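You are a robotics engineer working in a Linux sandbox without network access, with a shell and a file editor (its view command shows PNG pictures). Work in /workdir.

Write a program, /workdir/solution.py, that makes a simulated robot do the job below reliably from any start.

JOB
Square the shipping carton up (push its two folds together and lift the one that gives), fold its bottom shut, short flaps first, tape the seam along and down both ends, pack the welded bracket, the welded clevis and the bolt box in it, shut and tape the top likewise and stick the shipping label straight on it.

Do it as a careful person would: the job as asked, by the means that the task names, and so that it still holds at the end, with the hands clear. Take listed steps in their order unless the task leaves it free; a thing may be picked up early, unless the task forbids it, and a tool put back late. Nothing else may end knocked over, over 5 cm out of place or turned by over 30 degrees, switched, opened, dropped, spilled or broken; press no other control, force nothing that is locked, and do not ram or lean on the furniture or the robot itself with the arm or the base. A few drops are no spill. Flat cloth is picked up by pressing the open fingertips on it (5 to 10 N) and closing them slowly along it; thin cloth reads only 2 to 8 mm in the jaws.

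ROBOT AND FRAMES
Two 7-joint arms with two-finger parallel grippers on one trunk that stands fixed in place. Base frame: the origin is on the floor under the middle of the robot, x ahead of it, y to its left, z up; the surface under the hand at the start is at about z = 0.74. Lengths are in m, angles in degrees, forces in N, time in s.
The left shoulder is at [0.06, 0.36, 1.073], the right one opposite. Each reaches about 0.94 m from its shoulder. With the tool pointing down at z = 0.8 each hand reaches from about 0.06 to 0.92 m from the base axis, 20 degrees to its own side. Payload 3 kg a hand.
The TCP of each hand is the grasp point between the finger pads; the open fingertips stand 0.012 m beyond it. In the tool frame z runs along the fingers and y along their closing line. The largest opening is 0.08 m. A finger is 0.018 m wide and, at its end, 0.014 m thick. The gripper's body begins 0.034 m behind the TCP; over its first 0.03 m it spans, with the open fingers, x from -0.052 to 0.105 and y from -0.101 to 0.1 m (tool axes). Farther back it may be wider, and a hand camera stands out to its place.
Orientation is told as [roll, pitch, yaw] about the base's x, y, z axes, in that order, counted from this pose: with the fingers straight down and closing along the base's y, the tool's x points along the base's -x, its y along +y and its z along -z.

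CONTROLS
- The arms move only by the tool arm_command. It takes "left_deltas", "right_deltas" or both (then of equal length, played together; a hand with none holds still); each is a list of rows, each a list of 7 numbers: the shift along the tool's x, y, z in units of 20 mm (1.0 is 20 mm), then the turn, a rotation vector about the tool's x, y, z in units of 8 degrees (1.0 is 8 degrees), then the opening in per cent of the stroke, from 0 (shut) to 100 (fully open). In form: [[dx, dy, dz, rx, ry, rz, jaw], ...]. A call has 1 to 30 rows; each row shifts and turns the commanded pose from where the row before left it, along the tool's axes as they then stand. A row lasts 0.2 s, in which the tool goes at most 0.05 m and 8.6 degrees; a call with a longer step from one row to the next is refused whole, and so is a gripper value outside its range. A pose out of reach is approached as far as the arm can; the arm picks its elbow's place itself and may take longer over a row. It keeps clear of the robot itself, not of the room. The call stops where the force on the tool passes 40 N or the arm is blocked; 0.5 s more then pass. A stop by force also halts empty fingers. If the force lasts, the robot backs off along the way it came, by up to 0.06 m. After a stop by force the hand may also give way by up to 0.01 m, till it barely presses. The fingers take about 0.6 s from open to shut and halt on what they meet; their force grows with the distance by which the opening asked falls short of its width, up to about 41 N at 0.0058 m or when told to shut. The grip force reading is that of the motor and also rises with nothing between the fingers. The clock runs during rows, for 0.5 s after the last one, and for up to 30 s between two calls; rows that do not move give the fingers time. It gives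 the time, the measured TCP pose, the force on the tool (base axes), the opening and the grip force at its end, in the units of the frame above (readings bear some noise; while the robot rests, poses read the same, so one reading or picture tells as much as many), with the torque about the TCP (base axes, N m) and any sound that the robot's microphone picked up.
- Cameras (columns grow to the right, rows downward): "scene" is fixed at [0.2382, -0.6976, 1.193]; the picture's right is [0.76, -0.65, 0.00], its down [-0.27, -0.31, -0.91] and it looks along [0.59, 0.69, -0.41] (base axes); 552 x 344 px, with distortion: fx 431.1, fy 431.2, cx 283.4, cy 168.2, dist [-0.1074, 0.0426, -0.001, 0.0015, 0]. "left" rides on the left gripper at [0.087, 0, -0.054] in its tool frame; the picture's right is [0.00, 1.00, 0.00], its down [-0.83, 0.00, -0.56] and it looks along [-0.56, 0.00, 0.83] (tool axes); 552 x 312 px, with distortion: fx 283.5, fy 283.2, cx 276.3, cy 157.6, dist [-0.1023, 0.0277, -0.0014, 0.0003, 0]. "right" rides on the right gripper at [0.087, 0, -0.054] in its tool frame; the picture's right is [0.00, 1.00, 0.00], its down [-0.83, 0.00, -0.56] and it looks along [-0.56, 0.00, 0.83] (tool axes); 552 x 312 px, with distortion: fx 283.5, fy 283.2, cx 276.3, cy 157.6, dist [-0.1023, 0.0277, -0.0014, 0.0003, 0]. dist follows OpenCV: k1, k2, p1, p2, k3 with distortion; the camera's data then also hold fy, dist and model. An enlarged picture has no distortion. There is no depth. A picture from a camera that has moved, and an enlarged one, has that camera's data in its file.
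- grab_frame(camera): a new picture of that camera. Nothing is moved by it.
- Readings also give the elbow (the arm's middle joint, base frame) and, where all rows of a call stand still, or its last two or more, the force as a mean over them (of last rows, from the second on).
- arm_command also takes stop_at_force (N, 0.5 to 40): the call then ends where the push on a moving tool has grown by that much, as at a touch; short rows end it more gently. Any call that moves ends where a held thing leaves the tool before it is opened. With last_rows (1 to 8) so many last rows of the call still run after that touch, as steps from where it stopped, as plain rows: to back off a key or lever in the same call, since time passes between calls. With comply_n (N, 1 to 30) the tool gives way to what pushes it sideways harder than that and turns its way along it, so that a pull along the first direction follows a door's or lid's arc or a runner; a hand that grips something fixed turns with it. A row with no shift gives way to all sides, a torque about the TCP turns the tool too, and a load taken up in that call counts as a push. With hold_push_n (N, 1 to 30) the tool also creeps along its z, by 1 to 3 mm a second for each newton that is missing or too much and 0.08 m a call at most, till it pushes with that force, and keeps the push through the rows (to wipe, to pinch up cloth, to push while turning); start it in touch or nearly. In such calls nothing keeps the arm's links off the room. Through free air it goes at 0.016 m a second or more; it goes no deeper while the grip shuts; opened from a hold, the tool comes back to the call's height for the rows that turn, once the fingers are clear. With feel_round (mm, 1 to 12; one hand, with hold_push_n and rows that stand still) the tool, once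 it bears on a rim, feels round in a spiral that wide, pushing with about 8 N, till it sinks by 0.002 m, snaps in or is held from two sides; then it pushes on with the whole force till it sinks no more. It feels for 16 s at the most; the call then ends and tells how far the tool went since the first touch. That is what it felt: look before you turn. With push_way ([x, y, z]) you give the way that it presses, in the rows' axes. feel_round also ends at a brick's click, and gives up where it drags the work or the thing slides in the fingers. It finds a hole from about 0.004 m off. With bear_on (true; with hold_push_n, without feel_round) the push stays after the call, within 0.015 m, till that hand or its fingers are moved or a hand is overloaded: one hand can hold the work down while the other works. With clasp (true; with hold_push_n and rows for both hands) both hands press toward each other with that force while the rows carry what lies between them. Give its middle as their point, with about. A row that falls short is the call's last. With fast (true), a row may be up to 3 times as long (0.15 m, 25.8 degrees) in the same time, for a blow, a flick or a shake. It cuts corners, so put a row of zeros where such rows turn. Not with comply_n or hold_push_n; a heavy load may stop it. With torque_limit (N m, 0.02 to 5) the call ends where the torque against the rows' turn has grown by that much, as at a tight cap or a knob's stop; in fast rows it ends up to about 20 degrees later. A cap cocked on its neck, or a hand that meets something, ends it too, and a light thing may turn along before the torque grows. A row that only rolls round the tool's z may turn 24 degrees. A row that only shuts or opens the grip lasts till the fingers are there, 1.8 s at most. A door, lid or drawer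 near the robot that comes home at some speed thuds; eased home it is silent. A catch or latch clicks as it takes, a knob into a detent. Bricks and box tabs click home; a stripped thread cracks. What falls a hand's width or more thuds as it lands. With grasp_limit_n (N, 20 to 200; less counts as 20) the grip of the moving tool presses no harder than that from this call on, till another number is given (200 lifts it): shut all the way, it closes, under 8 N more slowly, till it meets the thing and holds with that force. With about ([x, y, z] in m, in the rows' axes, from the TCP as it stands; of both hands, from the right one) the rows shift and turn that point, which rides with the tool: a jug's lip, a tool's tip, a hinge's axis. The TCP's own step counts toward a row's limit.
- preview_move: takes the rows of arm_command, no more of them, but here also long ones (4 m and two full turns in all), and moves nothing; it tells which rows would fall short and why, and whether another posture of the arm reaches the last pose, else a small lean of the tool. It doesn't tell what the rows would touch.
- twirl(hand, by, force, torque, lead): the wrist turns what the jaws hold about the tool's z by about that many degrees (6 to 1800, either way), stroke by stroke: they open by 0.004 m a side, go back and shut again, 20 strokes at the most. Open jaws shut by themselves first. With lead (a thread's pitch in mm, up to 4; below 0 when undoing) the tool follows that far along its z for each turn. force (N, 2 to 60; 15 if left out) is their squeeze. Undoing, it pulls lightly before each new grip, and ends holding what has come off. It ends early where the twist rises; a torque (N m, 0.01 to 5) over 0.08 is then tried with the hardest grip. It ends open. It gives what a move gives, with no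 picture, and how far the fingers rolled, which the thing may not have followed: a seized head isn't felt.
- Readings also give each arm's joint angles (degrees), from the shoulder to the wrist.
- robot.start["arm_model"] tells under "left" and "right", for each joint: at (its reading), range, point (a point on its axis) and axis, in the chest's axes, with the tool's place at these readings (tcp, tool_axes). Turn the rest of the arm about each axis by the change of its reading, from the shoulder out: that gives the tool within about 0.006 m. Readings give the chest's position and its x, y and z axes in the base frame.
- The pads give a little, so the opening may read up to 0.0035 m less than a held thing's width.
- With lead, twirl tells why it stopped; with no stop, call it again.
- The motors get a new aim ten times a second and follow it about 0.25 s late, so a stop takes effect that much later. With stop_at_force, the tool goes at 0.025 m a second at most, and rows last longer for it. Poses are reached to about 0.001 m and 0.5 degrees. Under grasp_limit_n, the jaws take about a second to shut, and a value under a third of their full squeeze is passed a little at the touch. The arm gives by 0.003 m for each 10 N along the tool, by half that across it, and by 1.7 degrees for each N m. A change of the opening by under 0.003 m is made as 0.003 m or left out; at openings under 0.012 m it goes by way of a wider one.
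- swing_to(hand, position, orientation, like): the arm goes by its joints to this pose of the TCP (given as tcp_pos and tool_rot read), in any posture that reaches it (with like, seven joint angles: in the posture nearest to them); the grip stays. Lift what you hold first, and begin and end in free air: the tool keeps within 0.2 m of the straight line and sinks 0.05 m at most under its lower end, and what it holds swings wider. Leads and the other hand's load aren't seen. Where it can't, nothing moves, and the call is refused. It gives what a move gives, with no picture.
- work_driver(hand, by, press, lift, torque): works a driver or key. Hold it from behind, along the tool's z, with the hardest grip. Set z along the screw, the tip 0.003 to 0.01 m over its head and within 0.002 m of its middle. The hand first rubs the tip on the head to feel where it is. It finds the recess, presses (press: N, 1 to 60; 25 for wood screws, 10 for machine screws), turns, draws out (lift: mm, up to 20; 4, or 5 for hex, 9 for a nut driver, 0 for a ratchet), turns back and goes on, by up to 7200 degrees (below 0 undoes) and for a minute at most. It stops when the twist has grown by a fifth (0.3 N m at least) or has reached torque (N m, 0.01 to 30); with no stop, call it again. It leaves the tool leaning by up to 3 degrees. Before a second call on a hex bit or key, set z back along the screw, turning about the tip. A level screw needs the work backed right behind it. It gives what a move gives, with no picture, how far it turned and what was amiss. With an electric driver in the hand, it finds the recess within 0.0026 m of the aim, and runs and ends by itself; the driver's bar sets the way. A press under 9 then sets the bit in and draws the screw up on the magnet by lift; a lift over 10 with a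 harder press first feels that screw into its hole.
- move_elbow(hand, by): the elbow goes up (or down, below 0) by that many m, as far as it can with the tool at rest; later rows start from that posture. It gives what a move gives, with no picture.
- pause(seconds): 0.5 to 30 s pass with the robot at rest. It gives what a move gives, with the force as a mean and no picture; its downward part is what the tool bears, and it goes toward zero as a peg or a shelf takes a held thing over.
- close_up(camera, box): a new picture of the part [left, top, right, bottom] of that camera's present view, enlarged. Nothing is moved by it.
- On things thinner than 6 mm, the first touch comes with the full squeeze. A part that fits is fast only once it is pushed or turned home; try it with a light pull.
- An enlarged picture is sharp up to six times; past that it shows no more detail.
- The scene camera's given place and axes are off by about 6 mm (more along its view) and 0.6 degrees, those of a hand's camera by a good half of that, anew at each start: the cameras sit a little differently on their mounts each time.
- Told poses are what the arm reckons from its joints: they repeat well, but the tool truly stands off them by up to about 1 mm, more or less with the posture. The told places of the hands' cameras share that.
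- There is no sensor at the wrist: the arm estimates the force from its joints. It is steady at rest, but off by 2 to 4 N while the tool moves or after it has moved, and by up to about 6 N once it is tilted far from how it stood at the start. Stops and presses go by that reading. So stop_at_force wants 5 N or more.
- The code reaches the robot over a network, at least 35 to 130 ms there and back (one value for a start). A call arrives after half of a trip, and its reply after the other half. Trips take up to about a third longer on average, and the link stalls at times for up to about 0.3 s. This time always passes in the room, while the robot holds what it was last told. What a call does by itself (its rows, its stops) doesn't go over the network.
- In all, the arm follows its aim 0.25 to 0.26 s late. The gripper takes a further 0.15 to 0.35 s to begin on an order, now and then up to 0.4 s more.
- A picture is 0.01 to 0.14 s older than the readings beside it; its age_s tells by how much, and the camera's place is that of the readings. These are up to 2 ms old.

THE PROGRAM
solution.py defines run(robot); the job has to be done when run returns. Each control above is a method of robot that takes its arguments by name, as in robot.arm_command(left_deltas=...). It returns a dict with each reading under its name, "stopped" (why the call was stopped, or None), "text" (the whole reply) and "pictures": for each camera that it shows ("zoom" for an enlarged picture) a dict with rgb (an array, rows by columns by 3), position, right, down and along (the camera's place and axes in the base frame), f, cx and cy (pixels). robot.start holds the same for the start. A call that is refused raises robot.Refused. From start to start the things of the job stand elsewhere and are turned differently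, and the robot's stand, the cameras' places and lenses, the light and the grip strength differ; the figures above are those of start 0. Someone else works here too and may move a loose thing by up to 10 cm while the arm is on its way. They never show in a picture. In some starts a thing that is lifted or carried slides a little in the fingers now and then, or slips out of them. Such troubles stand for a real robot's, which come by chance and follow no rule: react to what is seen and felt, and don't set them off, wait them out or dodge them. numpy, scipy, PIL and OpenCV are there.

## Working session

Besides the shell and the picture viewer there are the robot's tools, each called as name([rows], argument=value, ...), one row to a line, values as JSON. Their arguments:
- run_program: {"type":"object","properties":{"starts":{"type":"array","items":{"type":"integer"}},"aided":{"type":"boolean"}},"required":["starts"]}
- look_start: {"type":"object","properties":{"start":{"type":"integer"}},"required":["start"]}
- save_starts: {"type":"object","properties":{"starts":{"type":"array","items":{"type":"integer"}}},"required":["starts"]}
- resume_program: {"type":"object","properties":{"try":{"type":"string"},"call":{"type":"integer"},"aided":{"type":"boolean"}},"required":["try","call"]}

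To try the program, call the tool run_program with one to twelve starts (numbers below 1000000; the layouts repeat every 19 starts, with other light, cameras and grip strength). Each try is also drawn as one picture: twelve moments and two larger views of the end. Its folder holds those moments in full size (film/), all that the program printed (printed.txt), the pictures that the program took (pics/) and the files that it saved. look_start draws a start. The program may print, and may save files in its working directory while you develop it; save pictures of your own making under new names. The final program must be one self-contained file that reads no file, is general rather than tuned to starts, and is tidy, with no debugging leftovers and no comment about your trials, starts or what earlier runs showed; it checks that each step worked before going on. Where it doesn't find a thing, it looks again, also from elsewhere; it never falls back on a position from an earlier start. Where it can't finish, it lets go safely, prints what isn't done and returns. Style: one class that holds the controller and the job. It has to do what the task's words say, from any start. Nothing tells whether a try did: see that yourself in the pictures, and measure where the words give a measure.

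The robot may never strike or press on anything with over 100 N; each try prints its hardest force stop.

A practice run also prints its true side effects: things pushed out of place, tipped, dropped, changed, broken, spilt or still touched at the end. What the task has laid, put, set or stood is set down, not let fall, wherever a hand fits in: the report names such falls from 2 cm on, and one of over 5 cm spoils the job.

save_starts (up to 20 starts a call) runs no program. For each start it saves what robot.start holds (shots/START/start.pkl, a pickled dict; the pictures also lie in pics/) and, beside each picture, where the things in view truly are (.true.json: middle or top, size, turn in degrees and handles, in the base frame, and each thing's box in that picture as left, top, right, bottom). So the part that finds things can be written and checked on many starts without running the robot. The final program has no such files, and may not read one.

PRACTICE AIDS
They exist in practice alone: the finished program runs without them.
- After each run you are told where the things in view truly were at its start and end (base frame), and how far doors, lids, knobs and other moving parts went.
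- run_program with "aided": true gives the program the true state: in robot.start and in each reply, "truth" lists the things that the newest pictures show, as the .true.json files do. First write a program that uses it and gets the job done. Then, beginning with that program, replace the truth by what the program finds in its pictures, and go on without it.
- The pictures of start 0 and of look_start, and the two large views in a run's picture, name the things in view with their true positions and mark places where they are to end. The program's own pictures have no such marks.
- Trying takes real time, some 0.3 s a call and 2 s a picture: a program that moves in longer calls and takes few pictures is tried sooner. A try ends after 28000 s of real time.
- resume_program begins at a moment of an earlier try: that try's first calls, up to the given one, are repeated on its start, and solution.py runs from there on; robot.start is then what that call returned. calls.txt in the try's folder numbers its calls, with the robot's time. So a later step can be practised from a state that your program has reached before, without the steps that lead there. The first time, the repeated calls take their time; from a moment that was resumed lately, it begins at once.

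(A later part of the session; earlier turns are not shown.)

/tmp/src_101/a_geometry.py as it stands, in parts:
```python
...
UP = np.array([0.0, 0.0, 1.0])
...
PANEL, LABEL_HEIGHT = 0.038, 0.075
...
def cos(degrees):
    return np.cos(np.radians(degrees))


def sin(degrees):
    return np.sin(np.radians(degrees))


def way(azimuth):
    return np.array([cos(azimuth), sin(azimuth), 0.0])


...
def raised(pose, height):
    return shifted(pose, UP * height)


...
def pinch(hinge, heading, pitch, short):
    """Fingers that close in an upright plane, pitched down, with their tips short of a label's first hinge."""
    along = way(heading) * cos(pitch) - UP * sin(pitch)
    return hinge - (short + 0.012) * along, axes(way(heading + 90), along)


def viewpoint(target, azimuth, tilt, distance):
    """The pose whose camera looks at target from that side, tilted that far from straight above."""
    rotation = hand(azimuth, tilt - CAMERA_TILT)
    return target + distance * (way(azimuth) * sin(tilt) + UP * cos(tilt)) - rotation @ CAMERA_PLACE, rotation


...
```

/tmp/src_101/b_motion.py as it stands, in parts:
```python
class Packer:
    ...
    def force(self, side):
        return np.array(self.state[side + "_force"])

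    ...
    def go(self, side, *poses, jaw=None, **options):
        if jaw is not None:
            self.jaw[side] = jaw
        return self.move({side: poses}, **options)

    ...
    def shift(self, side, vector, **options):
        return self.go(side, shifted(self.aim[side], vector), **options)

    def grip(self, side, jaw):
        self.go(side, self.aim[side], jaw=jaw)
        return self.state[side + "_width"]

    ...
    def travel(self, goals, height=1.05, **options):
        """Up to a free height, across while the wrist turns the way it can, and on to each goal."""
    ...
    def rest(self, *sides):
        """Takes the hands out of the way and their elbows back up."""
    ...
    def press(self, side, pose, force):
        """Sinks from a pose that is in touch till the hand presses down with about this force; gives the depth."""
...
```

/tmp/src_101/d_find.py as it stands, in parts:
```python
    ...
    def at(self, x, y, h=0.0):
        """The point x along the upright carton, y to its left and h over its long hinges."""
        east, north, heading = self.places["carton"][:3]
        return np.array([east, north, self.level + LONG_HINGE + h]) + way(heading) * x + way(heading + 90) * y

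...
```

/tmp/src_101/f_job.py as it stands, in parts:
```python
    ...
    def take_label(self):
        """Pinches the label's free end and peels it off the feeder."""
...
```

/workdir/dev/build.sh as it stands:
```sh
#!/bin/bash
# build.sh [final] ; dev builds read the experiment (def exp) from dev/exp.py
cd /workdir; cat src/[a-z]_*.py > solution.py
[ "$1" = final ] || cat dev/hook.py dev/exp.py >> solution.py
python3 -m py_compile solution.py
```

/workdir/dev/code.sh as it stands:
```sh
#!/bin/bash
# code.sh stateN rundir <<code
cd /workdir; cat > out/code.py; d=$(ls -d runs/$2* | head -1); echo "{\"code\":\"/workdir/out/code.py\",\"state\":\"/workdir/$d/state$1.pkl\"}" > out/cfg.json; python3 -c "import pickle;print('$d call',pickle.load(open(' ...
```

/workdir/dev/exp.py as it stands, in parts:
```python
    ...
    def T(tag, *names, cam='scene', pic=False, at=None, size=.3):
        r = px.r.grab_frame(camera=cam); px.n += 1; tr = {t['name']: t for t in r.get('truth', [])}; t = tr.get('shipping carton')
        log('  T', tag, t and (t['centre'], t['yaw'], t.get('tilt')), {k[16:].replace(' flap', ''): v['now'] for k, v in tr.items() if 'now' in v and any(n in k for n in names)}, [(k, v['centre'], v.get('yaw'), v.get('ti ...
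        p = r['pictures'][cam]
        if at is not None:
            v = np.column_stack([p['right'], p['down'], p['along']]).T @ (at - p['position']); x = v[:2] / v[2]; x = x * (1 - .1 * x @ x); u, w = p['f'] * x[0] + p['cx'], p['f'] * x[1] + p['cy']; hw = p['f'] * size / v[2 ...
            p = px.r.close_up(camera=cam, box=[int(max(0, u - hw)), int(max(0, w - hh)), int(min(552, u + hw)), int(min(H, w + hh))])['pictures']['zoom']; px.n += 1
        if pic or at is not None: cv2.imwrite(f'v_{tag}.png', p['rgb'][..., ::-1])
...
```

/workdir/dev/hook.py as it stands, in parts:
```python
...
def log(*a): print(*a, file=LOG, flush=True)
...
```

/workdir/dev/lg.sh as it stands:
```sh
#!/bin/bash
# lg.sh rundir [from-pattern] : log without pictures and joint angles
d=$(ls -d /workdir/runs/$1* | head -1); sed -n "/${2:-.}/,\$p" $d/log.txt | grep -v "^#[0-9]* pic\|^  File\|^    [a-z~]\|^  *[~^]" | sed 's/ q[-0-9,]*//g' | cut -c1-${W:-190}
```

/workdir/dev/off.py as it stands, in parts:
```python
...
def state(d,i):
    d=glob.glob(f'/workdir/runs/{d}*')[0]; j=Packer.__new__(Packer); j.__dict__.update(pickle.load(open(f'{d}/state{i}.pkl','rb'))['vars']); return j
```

```bash
cd /workdir; W=170 dev/lg.sh 101_start275 "step 8" | head -50;  W=170 dev/lg.sh 101_start265 "step 8" | head -30; W=170 dev/lg.sh 101_start284 "step 8" | head -30
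```

```text
==== step 8 stick the label on after call 366 {'carton': [0.675, -0.273, -7.288, 92.4], 'gun': [0.748, -0.606, 9.89], 'feeder': [0.821, -0.01, 0.091]} 0.528 0.34399999999
#367 790 rest/travel R 499,-501,1069 F-1,-0,1 w48.0
#368 794 look/travel L 746,-8,969 F-2,-2,1 w79.7
  >> spot feeder [ 0.8201 -0.0098  0.1748] match 1.00 truth ([0.846, -0.01, 0.777], -90.0, 0)
#370 800 take_label/travel L 703,-10,895 F-2,1,2 w71.6
#371 801 repeat/take_label L 723,-9,835 F-3,1,2 w71.6
#372 804 repeat/take_label L 772,-8,835 F-4,1,1 w71.6
#373 805 take_label/grip L 773,-9,836 F-0,0,2 w0.3g38
#374 809 repeat/take_label L 742,-9,955 F-1,-0,-0 w0.3g38
#375 811 repeat/lay_label L 651,-270,981 F-3,1,0 w0.3g37
#376 812 repeat/lay_label L 651,-270,931 F-3,1,2 w0.3g38
#377 816 repeat/lay_label L 633,-266,884 F-2,-1,2 w0.3g37
#378 818 repeat/lay_label L 634,-267,874 F-2,-1,4 w0.3g38
#379 818 lay_label/press L 634,-267,874 F-4,0,8 w0.3g38
#380 819 lay_label/press L 634,-267,874 F-4,2,11 w0.3g39
#381 822 lay_label/grip L 633,-267,873 F-2,-1,2 w9.3
#382 824 repeat/lay_label L 613,-264,899 F-1,-2,-1 w9.3
#383 825 repeat/lay_label L 584,-264,958 F-1,-0,1 w9.3
#384 831 rest/travel L 499,501,1070 F-1,-1,0 w9.3
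#385 834 look/travel R 689,-275,995 F-2,-0,2 w48.0
#387 838 repeat/lay_label L 652,-263,985 F-4,24,7 w0.3g39
#388 840 repeat/lay_label L 650,-270,930 F-2,-1,1 w0.3g39
#389 844 repeat/lay_label L 632,-266,884 F-1,-0,1 w0.3g40
#390 846 repeat/lay_label L 633,-267,878 F-4,2,11 w0.3g39
#391 847 lay_label/grip L 633,-267,878 F-2,-2,1 w10.2
#392 850 repeat/lay_label L 612,-264,902 F-1,2,-1 w10.2
#393 851 repeat/lay_label L 582,-264,961 F-0,0,1 w10.2
#394 852 rest/travel L 576,-265,999 F-14,1,-31 w10.2 !! left hand out of reach, approached as far as the arm can: row 2 (row 2: the arm would meet the other arm; short by
  !! LET GO  lay_label
RuntimeError: a pose is out of reach

#395 853 let_go/let_go
#396 854 let_go/grip L 576,-265,1000 F-14,2,-32 w30.4
#397 856 let_go/grip R 691,-276,1010 F12,-2,31 w67.9
#398 856 let_go/let_go L 576,-265,1000 F-14,3,-33 w30.4 !! left hand out of reach, approached as far as the arm can: row 1 (row 1: the arm would meet the other arm; short
#399 858 let_go/let_go R 698,-277,1020 F5,-2,16 w67.9
#400 858 let_go/let_go R 697,-277,1021 F6,-3,15 w67.9
#401 859 rest/travel L 578,-265,1015 F-10,1,-21 w30.4 !! left hand out of reach, approached as far as the arm can: row 1 (row 1: the arm would meet the other arm; short b
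#402 860 rest/travel R 673,-303,1043 F-0,-1,1 w67.9 !! stopped in row 4 (right hand): the force on the tool passed its limit at 42 N (the readings are from after the stop
#403 866 rest/travel L 499,498,1068 F-0,-2,-1 w30.4
#404 868 rest/travel R 499,-501,1067 F-1,-1,2 w67.9
#405 871 look/travel R 691,-276,995 F-1,-0,-2 w67.9
#407 876 repeat/lay_label L 656,-265,985 F-4,26,11 w0.3g39
#408 877 repeat/lay_label L 653,-272,932 F-2,-1,0 w0.3g39
#409 881 repeat/lay_label L 634,-269,884 F-3,1,1 w0.3g39
#410 882 repeat/lay_label L 635,-270,879 F-2,3,10 w0.3g39
#411 884 lay_label/grip L 635,-270,879 F-1,1,2 w10.2
#412 886 repeat/lay_label L 614,-266,902 F-2,-1,2 w10.2
#413 888 repeat/lay_label L 584,-266,961 F-2,0,0 w10.2
#414 889 rest/travel L 579,-268,992 F-1,-0,2 w10.2 !! left hand out of reach, approached as far as the arm can: row 2 (row 2: the arm would meet the other arm; short by 0
==== step 8 stick the label on after call 579 {'carton': [0.671, -0.27, -8.183, 92.114], 'gun': [0.744, -0.626, -7.732], 'feeder': [0.821, -0.06, 0.351]} 0.53 0.299999999
#580 1157 rest/travel R 500,-500,1070 F0,-0,2 w47.9
#581 1158 label/rest R 500,-500,1070 F0,-1,2 w47.9
#582 1162 look/travel L 728,-50,978 F1,1,-0 w79.6
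  >> spot feeder [ 0.8207 -0.059  -0.0199] match 1.00 truth ([0.846, -0.06, 0.777], -90.0, 0)
#584 1167 take_label/travel L 704,-59,898 F-2,1,2 w71.7
#585 1168 repeat/take_label L 724,-59,838 F-2,3,2 w71.7
#586 1170 repeat/take_label L 774,-59,837 F-2,2,1 w71.7
#587 1172 take_label/grip L 775,-59,839 F-0,2,3 w0.1g38
#588 1176 repeat/take_label L 744,-58,958 F-1,2,-0 w0.1g38
#589 1180 look/travel L 728,-49,979 F1,2,2 w0.1g38
#591 1183 repeat/lay_label L 650,-266,986 F-1,3,0 w0.1g38
#592 1184 repeat/lay_label L 650,-267,936 F-0,2,1 w0.1g37
#593 1188 repeat/lay_label L 632,-264,889 F-1,2,2 w0.1g38
#594 1190 repeat/lay_label L 632,-264,880 F-2,4,7 w0.1g38
#595 1190 lay_label/press L 632,-264,880 F-2,6,9 w0.1g38
#596 1191 lay_label/press L 632,-264,880 F-2,6,9 w0.1g37
#597 1192 lay_label/press L 632,-264,880 F-3,6,10 w0.1g38
#598 1194 lay_label/grip L 632,-264,880 F-0,3,2 w10.2
#599 1196 repeat/lay_label L 611,-261,903 F-0,2,1 w10.2
#600 1197 repeat/lay_label L 582,-260,962 F-2,3,-1 w10.2
#601 1202 rest/travel L 499,501,1070 F0,1,0 w10.2
#602 1204 look/travel R 686,-272,996 F-1,0,2 w47.9
#604 1209 repeat/lay_label L 651,-259,990 F-5,26,8 w0.0g37
#605 1210 repeat/lay_label L 651,-264,967 F-1,2,0 w0.0g36 !! stopped in row 3 (left hand): the force on the tool passed its limit at 40 N (the readings are from after the
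  !! LET GO turn self.move({side: poses}, **options)
RuntimeError: stopped in row 3 (left hand): the force on the tool passed its limit at 40 N (the readings are from after the stop) (hand on the other arm); the commanded p

#606 1211 let_go/let_go
#607 1212 let_go/grip L 652,-262,967 F-2,2,-1 w19.9
==== step 8 stick the label on after call 368 {'carton': [0.671, -0.271, -9.547, 92.067], 'gun': [0.748, -0.654, 9.385], 'feeder': [0.822, -0.06, -0.344]} 0.53 0.29999999
#369 770 rest/travel R 499,-501,1070 F0,2,-0 w47.8
#370 775 look/travel L 727,-51,977 F0,0,0 w79.8
  >> spot feeder [ 0.8227 -0.0603 -0.1703] match 1.00 truth ([0.846, -0.06, 0.777], -90.0, 0)
#372 779 take_label/travel L 705,-61,897 F1,-1,1 w71.9
#373 781 repeat/take_label L 725,-60,837 F1,1,1 w71.9
#374 783 repeat/take_label L 776,-61,836 F1,0,0 w71.9
#375 785 take_label/grip L 774,-61,836 F0,1,0 w0.3g27
#376 788 repeat/take_label L 745,-61,956 F3,0,-0 w0.3g27
#377 791 repeat/lay_label L 648,-269,984 F2,1,0 w0.3g27
#378 792 repeat/lay_label L 648,-269,934 F2,1,0 w0.3g27
#379 796 repeat/lay_label L 630,-265,887 F2,-1,1 w0.3g27
#380 798 repeat/lay_label L 631,-265,876 F2,1,0 w0.3g27
#381 799 lay_label/press L 631,-266,873 F2,1,2 w0.3g27
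#382 800 lay_label/press L 631,-266,873 F1,2,6 w0.3g26
#383 800 lay_label/press L 631,-266,872 F1,2,8 w0.3g27
#384 802 lay_label/grip L 630,-266,872 F2,-1,0 w10.4
#385 804 repeat/lay_label L 610,-262,897 F2,1,0 w10.4
#386 806 repeat/lay_label L 581,-262,957 F0,0,0 w10.4
#387 810 rest/travel L 498,499,1070 F-1,-1,-0 w10.4
#388 813 look/travel R 686,-274,995 F-1,1,2 w47.8
#390 816 rub_label/travel R 705,-278,864 F-1,1,1 w40.0
#391 818 label/rub_label R 705,-278,857 F-4,0,13 w40.0
#392 820 rub_label/travel R 666,-271,864 F1,1,1 w40.0
#393 821 label/rub_label R 667,-272,857 F-6,-0,13 w40.0
#394 823 rub_label/travel R 630,-265,864 F-2,1,1 w40.0
#395 825 label/rub_label R 630,-265,857 F-4,0,10 w40.0
#396 826 label/rub_label R 630,-265,903 F-0,1,-1 w40.0
#397 829 look/travel R 685,-274,995 F-0,-0,1 w40.0
==== end after call 398
```

```bash
cd /workdir; for r in 247 265 256; do echo "== $r"; W=150 dev/lg.sh 101_start$r "step $([ $r = 256 ] && echo 3 || echo 7)" | grep  "tape_end\|twisting\|press R\|taped\|draw_tape R\|find_standing\|truth \[" | cut -c1-120 | awk '/taped.*False/ {n++} {a[NR]=$0} END {for(i=1;i<=NR;i++) print a[i]}' | sed -n "$([ $r = 265 ] && echo 1,200p || echo 1,26p)" | grep -v "^     truth" | tail -$([ $r = 265 ] && echo 48 || echo 26) | head -24; done; grep -h "press R\|tape_end R" runs/101_start275/log.txt | sed 's/ q[-0-9,]*//g' | tail -14 | cut -c1-100
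```

```text
== 247
  >> find_standing ((90, 90),) [ 0.6712 -0.1804 -8.6729 93.4841] [ 90.     105.8381  92.8832  91.2003] match 0.98
#365 747 tape_once/draw_tape R 826,-205,986 F3,-0,-4 w21.8g38
#366 748 tape_once/draw_tape R 820,-204,986 F2,0,-4 w21.8g39
#367 752 draw_tape/tape_end R 815,-202,996 F1,1,-3 w21.8g38 !! heard: rip
#368 755 draw_tape/tape_end R 815,-203,1006 F2,2,-3 w21.8g39
#369 758 draw_tape/tape_end R 815,-202,1017 F0,2,-4 w21.8g38 !! heard: rip
#370 761 draw_tape/tape_end R 815,-202,1029 F-0,1,-2 w21.8g38
#371 763 tape_once/draw_tape R 794,-199,1052 F1,1,-3 w21.8g38
#372 764 tape_once/draw_tape R 794,-199,1045 F1,2,-3 w21.8g38
#373 765 draw_tape/press R 794,-199,1043 F2,2,2 w21.8g38 !! heard: rip
#374 766 draw_tape/press R 793,-200,1043 F2,2,4 w21.8g37
#375 769 tape_once/draw_tape R 691,-184,1043 F6,2,11 w21.8g38 !! heard: rip, rip
#382 781 tape_once/draw_tape R 569,-164,1044 F4,2,9 w21.8g38 !! heard: rip, rip, rip
#383 787 tape_once/draw_tape R 409,-140,968 F1,1,-3 w21.8g38
#384 790 draw_tape/tape_end R 406,-139,955 F3,2,-2 w21.8g38 !! heard: rip
#385 792 draw_tape/tape_end R 405,-138,942 F-5,2,11 w22.4g38
#386 795 draw_tape/tape_end R 406,-138,933 F-0,2,9 w23.3g38
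#387 797 draw_tape/tape_end R 408,-138,928 F-7,0,11 w23.9g38
#388 798 tape_once/draw_tape R 402,-138,918 F3,-1,-3 w22.2g38
#397 813 tape_once/draw_tape R 482,-151,1054 F2,2,-4 w21.8g38
  >> find_standing ((90, 90), (90, 35)) [ 0.6913 -0.1801 -6.3364 91.9794] [89.56   81.0136 89.6862 79.802 ] match 0.87
  >> taped () False
  >> find_standing ((87, 35), (90, 90)) [ 0.6912 -0.1795 -6.3988 92.3325] [89.3177 95.9857 88.4487 80.0357] match 0.87
== 265
  >> taped () False
  >> find_standing ((87, 35), (90, 90)) [ 0.6697 -0.2694 -9.0953 92.4261] [87.1064 33.8574 86.7856 33.6176] match 0.97
#428 844 hold_longs/press R 665,-303,859 F-0,-2,9 w47.9
  >> find_standing ((90, 90),) [ 0.669  -0.2685 -9.143  93.2346] [ 90.     102.9236  92.6519  90.9516] match 0.99
#447 881 tape_once/draw_tape R 824,-295,985 F0,-3,-0 w21.9g38
#448 882 tape_once/draw_tape R 817,-294,984 F2,-4,-1 w21.9g38
#449 885 draw_tape/tape_end R 812,-294,994 F-0,-3,1 w21.9g38 !! heard: rip
#450 888 draw_tape/tape_end R 812,-293,1006 F0,-3,0 w21.9g38
#451 891 draw_tape/tape_end R 812,-292,1017 F-1,-2,-0 w21.9g38 !! heard: rip
#452 894 draw_tape/tape_end R 812,-293,1028 F-1,-2,0 w21.9g38
#453 897 tape_once/draw_tape R 791,-289,1051 F1,-2,-0 w21.9g38
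#454 898 tape_once/draw_tape R 791,-290,1044 F-1,-2,1 w21.9g38
#455 899 draw_tape/press R 791,-289,1043 F-0,-2,3 w21.9g38
#456 900 draw_tape/press R 791,-289,1043 F-0,-2,6 w21.9g38 !! heard: rip
#457 903 tape_once/draw_tape R 686,-273,1043 F1,-3,7 w21.9g38 !! heard: rip, rip
#464 914 tape_once/draw_tape R 565,-253,1044 F3,-2,9 w21.9g38 !! heard: rip, rip, rip
#465 920 tape_once/draw_tape R 405,-227,968 F0,-3,2 w21.9g39
#466 923 draw_tape/tape_end R 404,-227,955 F0,-3,3 w21.9g38 !! heard: rip
#467 926 draw_tape/tape_end R 402,-227,943 F-11,-3,15 w22.3g38
#468 928 draw_tape/tape_end R 402,-226,933 F-11,-1,16 w23.4g38
#469 931 draw_tape/tape_end R 405,-226,928 F-10,-2,16 w23.8g38
#470 932 tape_once/draw_tape R 400,-226,917 F-0,-4,1 w22.1g38
#479 947 tape_once/draw_tape R 480,-239,1053 F-1,-3,-1 w21.9g38
  >> find_standing ((90, 90), (90, 35)) [ 0.6877 -0.2668 -6.8864 92.6107] [91.2606 83.1121 88.6221 84.5269] match 0.92
== 256
  >> find_standing ((90, 90),) [ 0.6625 -0.2704 -7.0586 86.5229] [ 90.     100.1311  93.0195  93.303 ] match 0.83
#143 270 tape_once/draw_tape R 817,-290,1056 F1,1,-5 w22.1g20
#144 271 tape_once/draw_tape R 810,-289,1056 F2,0,-3 w22.1g20
#145 275 draw_tape/tape_far_end_twisting R 795,-288,1105 F1,0,-4 w22.1g20 !! heard: rip, rip
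#146 278 tape_once/draw_tape R 783,-286,1129 F1,1,-4 w22.1g20
#147 279 tape_once/draw_tape R 783,-287,1122 F0,1,-2 w22.1g20
#148 280 draw_tape/press R 783,-287,1122 F1,1,3 w22.1g20 !! heard: rip
#149 280 draw_tape/press R 783,-287,1122 F1,1,4 w22.1g20
#150 284 tape_once/draw_tape R 678,-274,1122 F2,0,4 w22.1g20 !! heard: rip, rip
#157 296 tape_once/draw_tape R 556,-260,1123 F2,1,7 w22.1g20 !! heard: rip, rip, rip
#158 302 tape_once/draw_tape R 392,-240,1042 F0,0,-3 w22.1g20
#159 304 draw_tape/tape_end R 390,-240,1029 F1,-1,-4 w22.6g20
#160 307 draw_tape/tape_end R 391,-240,1015 F2,1,-4 w22.9g20
#161 309 draw_tape/tape_end R 392,-240,1005 F2,1,-3 w23.1g20
#162 312 draw_tape/tape_end R 392,-240,996 F1,-1,-3 w23.1g20
#163 313 tape_once/draw_tape R 386,-239,991 F1,0,-3 w23.1g20
#170 325 tape_once/draw_tape R 468,-248,1130 F0,0,-4 w22.1g20
  >> find_standing ((90, 90), (90, 35)) [ 0.6625 -0.2729 -8.6021 87.3533] [84.1749 83.9188 89.4624 90.5346] match 0.84
  >> taped () False
  >> find_standing ((87, 35), (90, 90)) [ 0.6625 -0.2727 -8.6066 87.5689] [85.0581 84.2354 89.6939 90.5404] match 0.84
#194 371 hold_longs/press R 658,-306,933 F-1,1,8 w48.1
  >> find_standing ((90, 90),) [ 0.6622 -0.2724 -7.7356 87.6042] [ 90.     102.8343  93.0099  92.5704] match 0.90
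#132 270 draw_tape/press R 790,-291,1118 F2,-3,3 w22.0g40
#142 294 draw_tape/tape_end R 400,-248,1028 F3,-4,-2 w22.0g40 !! heard: rip
#143 297 draw_tape/tape_end R 401,-248,1012 F4,-4,-2 w22.0g40 !! heard: rip
#144 300 draw_tape/tape_end R 400,-248,1000 F4,-5,-2 w22.0g40
#145 302 draw_tape/tape_end R 400,-248,990 F4,-4,-2 w22.0g40 !! heard: rip
#325 701 draw_tape/tape_end R 817,-290,994 F-1,-3,-2 w22.0g41 !! heard: rip
#326 704 draw_tape/tape_end R 816,-291,1005 F0,-3,-3 w22.0g39
#327 707 draw_tape/tape_end R 817,-290,1017 F-2,-3,-4 w22.0g40 !! heard: rip
#328 710 draw_tape/tape_end R 817,-290,1027 F-1,-4,-3 w22.0g40
#331 714 draw_tape/press R 795,-287,1044 F1,-3,5 w22.0g40 !! heard: rip
#341 739 draw_tape/tape_end R 407,-238,955 F2,-5,-1 w22.0g40 !! heard: rip
#342 741 draw_tape/tape_end R 406,-238,938 F2,-5,-1 w22.0g40 !! heard: rip
#343 744 draw_tape/tape_end R 406,-238,927 F1,-4,-0 w22.0g40
#344 746 draw_tape/tape_end R 407,-238,917 F3,-6,-3 w22.0g40 !! heard: rip
```

View /workdir/runs/101_start275/film.png

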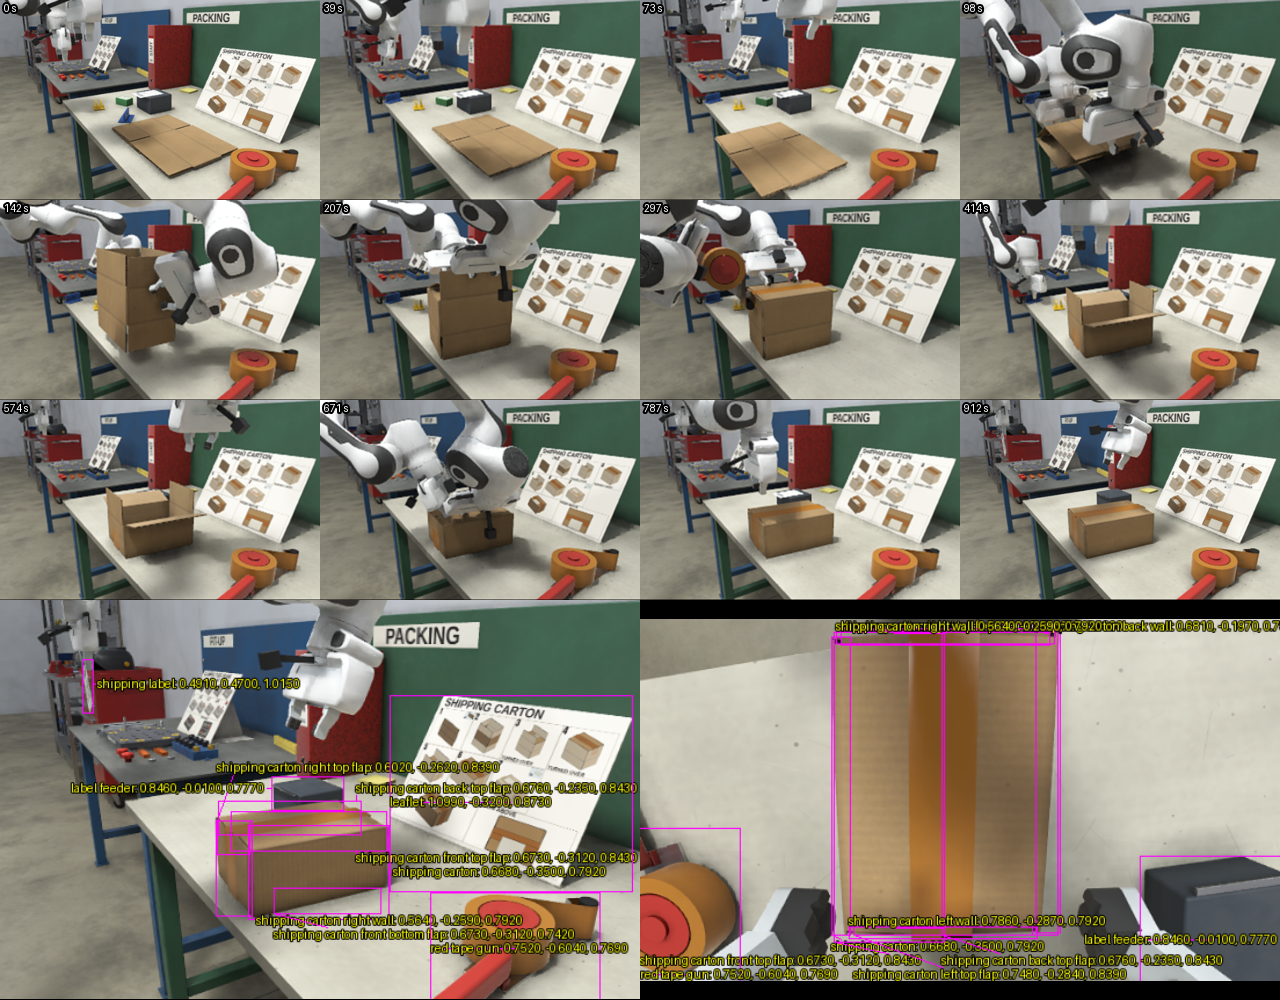

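```bash
cd /workdir; cat > out/tmp.txt <<'EOF'
self.rest("right")
self.take_label()
log([k for k in self.state.keys()])
def pose(slope):
    hinge = self.at(1.5 * PANEL, 0, 0.002) + 2 * PANEL * (UP * sin(slope) - way(self.heading) * cos(slope))
    return pinch(hinge, self.heading, np.interp(slope, (0, 50), (55, 33)), 0.024)
self.travel({"right": viewpoint(self.at(0, 0, 0.02), self.heading - 90, 72, 0.26)})
def P(tag): T(tag, 'label', cam='right', at=self.at(0, 0, 0.025), size=.2)
self.go("left", raised(pose(50), 0.06), jaw=0)
self.go("left", raised(pose(50), 0.01), step=0.02); P('a')
self.go("left", *[pose(slope) for slope in range(50, 9, -5)], step=0.005); P('b')
idle = self.force("left")[2]
self.go("left", pose(5), pose(0), step=0.005)
self.press("left", pose(0), idle + 10); P('c')
self.grip("left", 12); P('d')
self.shift("left", -0.012 * self.aim["left"][1][:, 2], step=0.004); P('e')
self.shift("left", -0.024 * self.aim["left"][1][:, 2], step=0.004); P('f')
EOF
dev/code.sh 8 101_start275 < out/tmp.txt; cat dev/sheet.py | head -20
```

```text
runs/101_start275 call 366
import sys
from PIL import Image, ImageDraw
def sheet(files,out,cols=3,scale=1.0,labels=None):
    ims=[Image.open(f).convert('RGB') for f in files]
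    w=max(i.width for i in ims); h=max(i.height for i in ims)
    w2,h2=int(w*scale),int(h*scale)
    rows=(len(ims)+cols-1)//cols
    S=Image.new('RGB',(w2*cols,h2*rows))
    for k,i in enumerate(ims):
        s=min(w2/i.width,h2/i.height)
        i=i.resize((int(i.width*s),int(i.height*s)),Image.LANCZOS)
        d=ImageDraw.Draw(i); t=labels[k] if labels else '/'.join(files[k].split('/')[-3:])
        d.rectangle([0,0,6*len(t)+4,12],fill=(0,0,0)); d.text((2,0),t,fill=(255,255,0))
        S.paste(i,((k%cols)*w2,(k//cols)*h2))
    S.save(out)
if __name__=='__main__':
    sheet(sys.argv[4:],sys.argv[1],int(sys.argv[2]),float(sys.argv[3]))
```

resume_program(try="101_start275", call=366, aided=true)

```text
start 275: the program ran to its end; ended at 832 s after 30 calls; force stops 0; side effects: dp label is still touched; picture: runs/102_start275/film.png
truly, at the start (base frame, m): shipping carton middle [0.73, -0.225, 0.742], turned -90.0 degrees; welded bracket middle [0.693, -0.057, 0.759], turned -128.0 degrees; shipping carton inside top [0.685, -0.225, 0.818], turned -90.0 degrees; welded clevis middle [0.646, 0.134, 0.759], turned -104.0 degrees; bolt box middle [0.768, 0.122, 0.756], turned 112.0 degrees; shipping label middle [0.82, -0.01, 0.815], turned -90.0 degrees; shipping carton left bottom flap middle [0.645, -0.19, 0.748], turned to 0.0 degrees (shut 90.0, open 0.0); shipping carton front bottom flap middle [0.641, -0.225, 0.742], turned to 0.0 degrees (shut 90.0, open 0.0); shipping carton back bottom flap middle [0.641, -0.375, 0.751], turned to 0.0 degrees (shut 90.0, open 0.0); shipping carton right bottom flap middle [0.645, -0.41, 0.744], turned to -0.0 degrees (shut 90.0, open 0.0); shipping carton left wall middle [0.73, -0.19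, 0.748], turned to 2.0 degrees (shut 90.0, open 0.0); label feeder middle [0.846, -0.01, 0.777], turned -90.0 degrees; shipping carton back wall middle [0.73, -0.375, 0.751], turned to 178.0 degrees (shut 90.0, open 0.0); shipping carton right wall middle [0.73, -0.41, 0.744], turned to 2.0 degrees (shut 90.0, open 0.0)
truly, at the end (base frame, m): shipping carton middle [0.668, -0.35, 0.792], turned 173.0 degrees; shipping label middle [0.658, -0.271, 0.871], turned -97.0 degrees; shipping carton right top flap middle [0.602, -0.262, 0.839], turned to 89.9 degrees (shut 90.0, open 0.0); shipping carton back top flap middle [0.676, -0.235, 0.843], turned to 90.2 degrees (shut 90.0, open 0.0); shipping carton front top flap middle [0.673, -0.312, 0.843], turned to 90.2 degrees (shut 90.0, open 0.0); shipping carton right wall middle [0.564, -0.259, 0.792], turned to 87.5 degrees (shut 90.0, open 0.0); shipping carton back wall middle [0.681, -0.197, 0.792], turned to 92.5 degrees (shut 90.0, open 0.0); shipping carton left top flap middle [0.748, -0.284, 0.839], turned to 89.9 degrees (shut 90.0, open 0.0); shipping carton front bottom flap middle [0.673, -0.312, 0.742], turned to 90.0 degrees (shut 90.0, open 0.0); shipping carton left wall middle [0.786, -0.287, 0.792], turned to 87.5 degrees (shut 90.0, open 0.0); red tape gun middle [0.752, -0.604, 0.769], turned 10.0 degrees; label feeder middle [0.846, -0.01, 0.777], turned -90.0 degrees
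truly, parts that move: shipping carton left bottom flap turns from 90 (shut) to 0 (open) degrees: 0 at the start, 0 to 117 on the way, 89.7 at the end; shipping carton front bottom flap turns from 90 (shut) to 0 (open) degrees: 0 at the start, -1.3 to 90.2 on the way, 90 at the end; shipping carton back bottom flap turns from 90 (shut) to 0 (open) degrees: 0 at the start, -1.5 to 90.3 on the way, 90 at the end; shipping carton right bottom flap turns from 90 (shut) to 0 (open) degrees: -0 at the start, -0 to 117.9 on the way, 89.7 at the end; shipping carton left wall turns from 90 (shut) to 0 (open) degrees: 2 at the start, 2 to 135 on the way, 87.5 at the end; shipping carton back wall turns from 90 (shut) to 0 (open) degrees: 178 at the start, 45 to 178 on the way, 92.5 at the end; shipping carton right wall turns from 90 (shut) to 0 (open) degrees: 2 at the start, 2 to 135 on the way, 87.5 at the end; shipping carton back top flap turns from 90 (shut) to 0 (open) degrees: 0 at the start, -142.8 to 90.3 on the way, 90.2 at the end
```

```bash
cd /workdir; W=330 dev/lg.sh 102_start275 | cut -c1-330 | sed "s/.*{} \[('ship/  T [('ship/" | tail -26 | cut -c1-420; d=runs/102_start275; python3 dev/sheet.py out/a.png 3 0.9 $(find $d -name 'v_*.png' | sort)
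```

```text
#367 790 rest/travel R 498,-501,1069 F-1,-0,-0 w48.0
#368 795 look/travel L 746,-7,969 F-0,-2,1 w79.7
  >> spot feeder [ 0.8203 -0.0101  0.0945] match 1.00 truth ([0.846, -0.01, 0.777], -90.0, 0)
#370 800 take_label/travel L 702,-10,894 F-3,0,1 w71.6
#371 801 take_label L 723,-9,834 F-3,1,3 w71.6
#372 804 take_label L 773,-9,835 F-3,1,0 w71.6
#373 805 take_label/grip L 773,-9,835 F1,1,4 w0.3g39
#374 808 take_label L 743,-10,954 F-2,-1,-1 w0.3g40
['stopped', 'text', 'time_s', 'left_tcp_pos', 'left_tool_rot', 'left_force', 'left_ft_torque', 'left_width', 'left_gripper_force', 'left_joint angles', 'left_elbow', 'right_tcp_pos', 'right_tool_rot', 'right_force', 'right_ft_torque', 'right_width', 'right_gripper_force', 'right_joint angles', 'right_elbow', "left joints allow a
#375 812 travel R 655,-418,955 F-2,-0,1 w48.0
#376 815  L 651,-269,981 F-3,-1,2 w0.3g40
#377 816  L 651,-270,931 F-3,-2,-0 w0.3g40
  T [('shipping label', [0.69, -0.275, 0.895], -98.0, 45)] L [-2.8, -1.5, -0.5] R [-1.9, -1.1, -0.5]
#380 821  L 633,-267,884 F-1,0,3 w0.3g40
  T [('shipping label', [0.679, -0.273, 0.866], -98.0, 19)] L [-1.2, 0.2, 2.8] R [-2.3, -1.3, -0.2]
#383 823  L 633,-267,874 F-2,1,4 w0.3g40
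#384 824 press L 633,-267,873 F-3,4,10 w0.3g40
#385 825 press L 633,-267,873 F-3,3,11 w0.3g40
  T [('shipping label', [0.68, -0.273, 0.86], -98.0, 0)] L [-3.3, 3.0, 10.9] R [-2.2, -1.6, 0.0]
#388 828 grip L 633,-267,873 F-2,-0,3 w9.3
  T [('shipping label', [0.683, -0.274, 0.858], -98.0, 14)] L [-2.4, -0.1, 2.9] R [-2.4, -1.4, -0.2]
#391 829  L 626,-267,878 F-0,0,0 w9.3
  T [('shipping label', [0.675, -0.273, 0.861], -97.0, 16)] L [-0.5, 0.1, 0.1] R [-2.5, -1.5, 0.1]
#394 831  L 612,-265,898 F-1,-0,-1 w9.3
  T [('shipping label', [0.658, -0.271, 0.871], -97.0, 27)] L [-1.4, -0.3, -1.0] R [-2.6, -1.5, 0.1]
```

View /workdir/out/a.png

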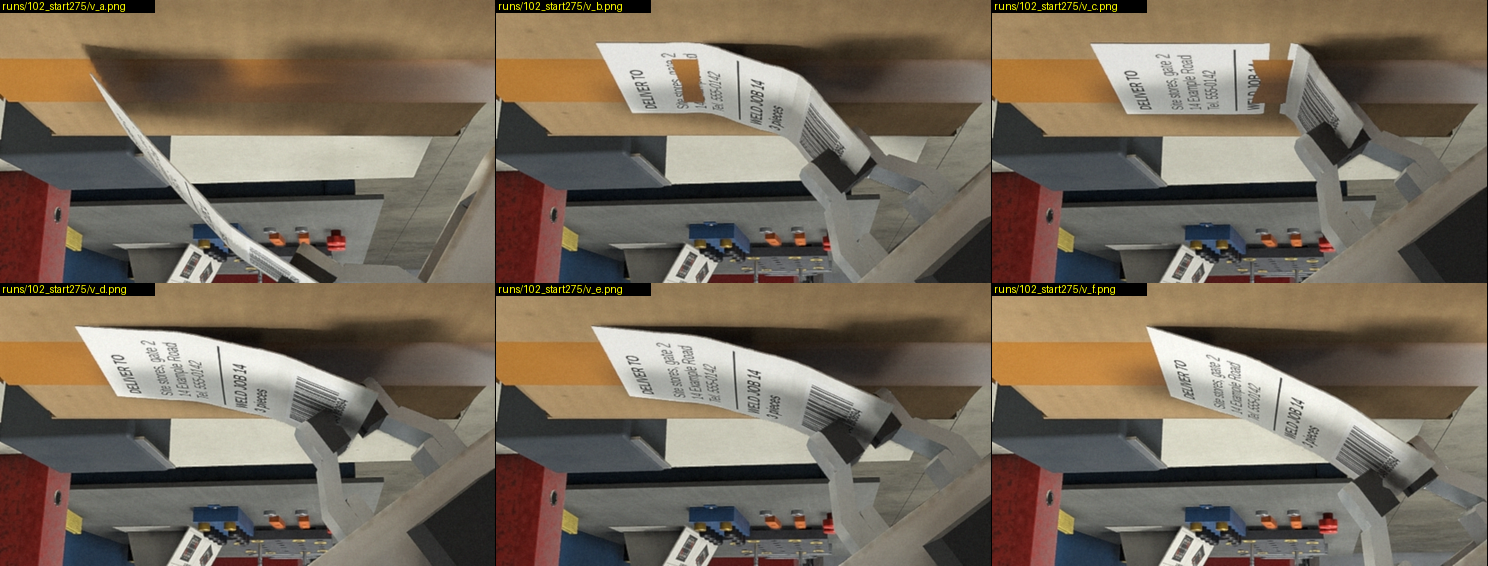

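```bash
cd /workdir; W=170 dev/lg.sh 101_start273 "step 8" | head -30 | cut -c1-150; for d in runs/094_* runs/101_*; do echo "$(basename $d) $(grep -B1 'take_label/grip' $d/log.txt | sed 's/ q[-0-9,]*//g' | awk '{printf "%s %s %s  ", $5, $6, $7}') $(grep 'spot feeder' $d/log.txt | tail -1 | sed 's/.*feeder//; s/match.*truth//')"; done; grep -o "'right_elbow'.*" runs/102_start275/log.txt | cut -c1-600
```

```text
==== step 8 stick the label on after call 376 {'carton': [0.671, -0.252, -8.1, 92.37], 'gun': [0.758, -0.523, 14.731], 'feeder': [0.765, 0.011, 0.668]
#377 789 rest/travel R 500,-500,1071 F1,0,2 w47.9
#378 793 look/travel L 710,10,962 F-1,2,1 w79.9
  >> spot feeder [0.7668 0.011  0.8312] match 1.00 truth ([0.79, 0.012, 0.777], -89.0, 0)
#380 799 take_label/travel L 650,10,897 F-1,3,-0 w72.0
#381 800 repeat/take_label L 670,10,837 F-0,2,1 w72.0
#382 803 repeat/take_label L 720,9,837 F-2,2,-0 w72.0
#383 805 take_label/grip L 719,10,838 F-1,1,0 w0.4g27 !! stopped in row 1 (left hand): the force on the tool passed its limit at 40 N (the readings ar
  !! LET GO , line 253, in go
RuntimeError: stopped in row 1 (left hand): the force on the tool passed its limit at 40 N (the readings are from after the stop); the commanded pose 

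#384 806 let_go/let_go
#385 808 let_go/grip L 719,10,838 F-2,2,-0 w20.3
#386 809 let_go/grip R 500,-500,1070 F2,-0,1 w67.9
#387 810 let_go/let_go L 703,10,850 F-1,2,1 w20.3
#388 812 let_go/let_go L 703,10,1030 F-1,0,-0 w20.3
#389 813 let_go/let_go R 500,-500,1091 F3,1,-1 w67.9
#390 814 let_go/let_go R 500,-500,1091 F4,1,-1 w67.9
#391 817 rest/travel L 500,500,1070 F-0,0,1 w20.3
#392 820 rest/travel R 500,-500,1071 F3,2,1 w67.9
#393 824 look/travel L 712,11,963 F1,1,1 w20.3
  >> spot feeder [0.7657 0.0103 1.3864] match 1.00 truth ([0.791, 0.011, 0.777], -89.0, 0)
#395 828 take_label/travel L 649,8,897 F-0,1,0 w72.5
#396 830 repeat/take_label L 669,9,837 F-0,3,1 w72.5
#397 832 repeat/take_label L 719,10,836 F-2,1,1 w72.5
#398 834 take_label/grip L 719,10,840 F-3,2,5 w0.2g27
#399 837 repeat/take_label L 689,10,957 F-0,2,-0 w0.2g27
#400 840 repeat/lay_label L 650,-248,984 F-0,4,-0 w0.2g27
#401 842 repeat/lay_label L 649,-248,932 F-1,3,0 w0.2g27
#402 846 repeat/lay_label L 631,-245,887 F-2,2,2 w0.2g27
094_start229 849,129,836 F0,0,-2 w71.8  850,129,839 F-1,2,4 w0.3g33    [0.8953 0.1373 9.6708]  ([0.919, 0.141, 0.777], -80.0, 0)
094_start233 808,-74,837 F1,2,0 w72.0  808,-74,835 F3,-1,5 w0.4g41    [  0.8524  -0.0873 -16.6603]  ([0.877, -0.094, 0.777], -106.0, 0)
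094_start234 787,-4,836 F-3,0,1 w71.7  786,-4,837 F-5,1,1 w0.3g40    [  0.8311  -0.0194 -18.7446]  ([0.854, -0.028, 0.777], -109.0, 0)
094_start235 720,12,836 F0,-3,-2 w71.5  720,11,838 F0,-4,1 w0.1g34      720,11,836 F0,-4,-1 w72.2  720,11,836 F0,-4,-1 w0.0g27      720,12,835 F1,-2,-2 w72.0  720,11,835 F1,-2,-2 w0.0g26    [0.7667 0.0113 1.5444]  ([0.791, 0.011, 0.777], -89.0, 0)
094_start236 768,170,838 F0,2,-1 w72.0  769,169,839 F1,0,2 w0.2g40    [  0.8061   0.1434 -33.3831]  ([0.825, 0.131, 0.777], -124.0, 0)
094_start237   [ 0.8209 -0.0123  0.3435]  ([0.846, -0.01, 0.777], -90.0, 0)
094_start238 774,41,837 F-1,-0,3 w72.0  773,40,837 F-5,1,2 w0.3g41    [0.8197 0.0397 0.3204]  ([0.846, 0.04, 0.777], -90.0, 0)
094_start239 805,49,836 F1,1,2 w71.7  806,49,839 F2,2,6 w0.3g22    [ 0.8516  0.0471 -2.3167]  ([0.877, 0.046, 0.777], -93.0, 0)
094_start240 823,-9,836 F2,0,0 w72.2  823,-10,835 F2,3,0 w0.4g33    [ 0.8714 -0.0106  0.0398]  ([0.896, -0.01, 0.777], -90.0, 0)
094_start241 738,31,835 F3,-2,1 w71.6  738,32,835 F4,-2,1 w0.3g33    [ 0.7784  0.0548 30.0924]  ([0.8, 0.067, 0.777], -60.0, 0)
094_start242 778,40,835 F1,-2,2 w71.8  777,40,835 F-4,-0,2 w0.4g25    [0.8247 0.0399 0.2025]  ([0.846, 0.04, 0.777], -90.0, 0)
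094_start243 753,12,836 F1,0,2 w72.0  751,11,836 F-2,-0,1 w0.3g24    [ 0.796   0.0238 14.9639]  ([0.818, 0.029, 0.777], -75.0, 0)
101_start247 776,142,837 F-2,2,0 w71.9  775,142,838 F-1,1,-1 w0.4g38    [0.8225 0.1418 0.0669]  ([0.846, 0.14, 0.777], -90.0, 0)
101_start248 847,130,834 F-4,1,4 w72.1  847,130,835 F-2,-0,2 w0.3g43    [0.8926 0.1379 9.5559]  ([0.919, 0.141, 0.777], -80.0, 0)
101_start249 778,-57,837 F-1,0,2 w72.0  779,-58,838 F1,0,3 w0.3g22    [ 0.8255 -0.0578 -0.44  ]  ([0.846, -0.06, 0.777], -90.0, 0)
101_start254 721,12,836 F-1,1,-0 w72.3  721,12,836 F-1,1,-0 w0.4g27    [0.7682 0.0121 0.6154]  ([0.79, 0.012, 0.777], -89.0, 0)
101_start256 775,-8,834 F-0,3,-0 w72.0  775,-8,835 F-1,2,-2 w0.5g20    [ 0.8216 -0.0098  0.1245]  ([0.846, -0.01, 0.777], -90.0, 0)
101_start263 776,-10,837 F1,-0,-0 w71.8  777,-10,838 F1,-0,3 w0.2g32    [ 0.8226 -0.0092  0.2453]  ([0.846, -0.01, 0.777], -90.0, 0)
101_start265 774,-59,837 F-2,2,1 w71.7  775,-59,839 F-0,2,3 w0.1g38    [ 0.8207 -0.059  -0.0199]  ([0.846, -0.06, 0.777], -90.0, 0)
101_start268 775,-57,837 F-0,0,2 w72.0  774,-56,837 F-0,2,2 w0.3g39    [ 0.8211 -0.0573 -0.2332]  ([0.846, -0.06, 0.777], -90.0, 0)
101_start273 720,9,837 F-2,2,-0 w72.0  719,10,838 F-1,1,0 w0.4g27      719,10,836 F-2,1,1 w72.5  719,10,840 F-3,2,5 w0.2g27    [0.7657 0.0103 1.3864]  ([0.791, 0.011, 0.777], -89.0, 0)
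101_start275 772,-8,835 F-4,1,1 w71.6  773,-9,836 F-0,0,2 w0.3g38    [ 0.8201 -0.0098  0.1748]  ([0.846, -0.01, 0.777], -90.0, 0)
101_start282 773,-7,836 F0,0,-1 w71.6  774,-7,839 F2,-2,3 w0.4g30    [ 0.8202 -0.0087  0.0636]  ([0.846, -0.01, 0.777], -90.0, 0)
101_start284 776,-61,836 F1,0,0 w71.9  774,-61,836 F0,1,0 w0.3g27    [ 0.8227 -0.0603 -0.1703]  ([0.846, -0.06, 0.777], -90.0, 0)
'right_elbow', "left joints allow a turn about the tool's z of", 'chest position', 'chest axes', 'truth', 'pictures']
```

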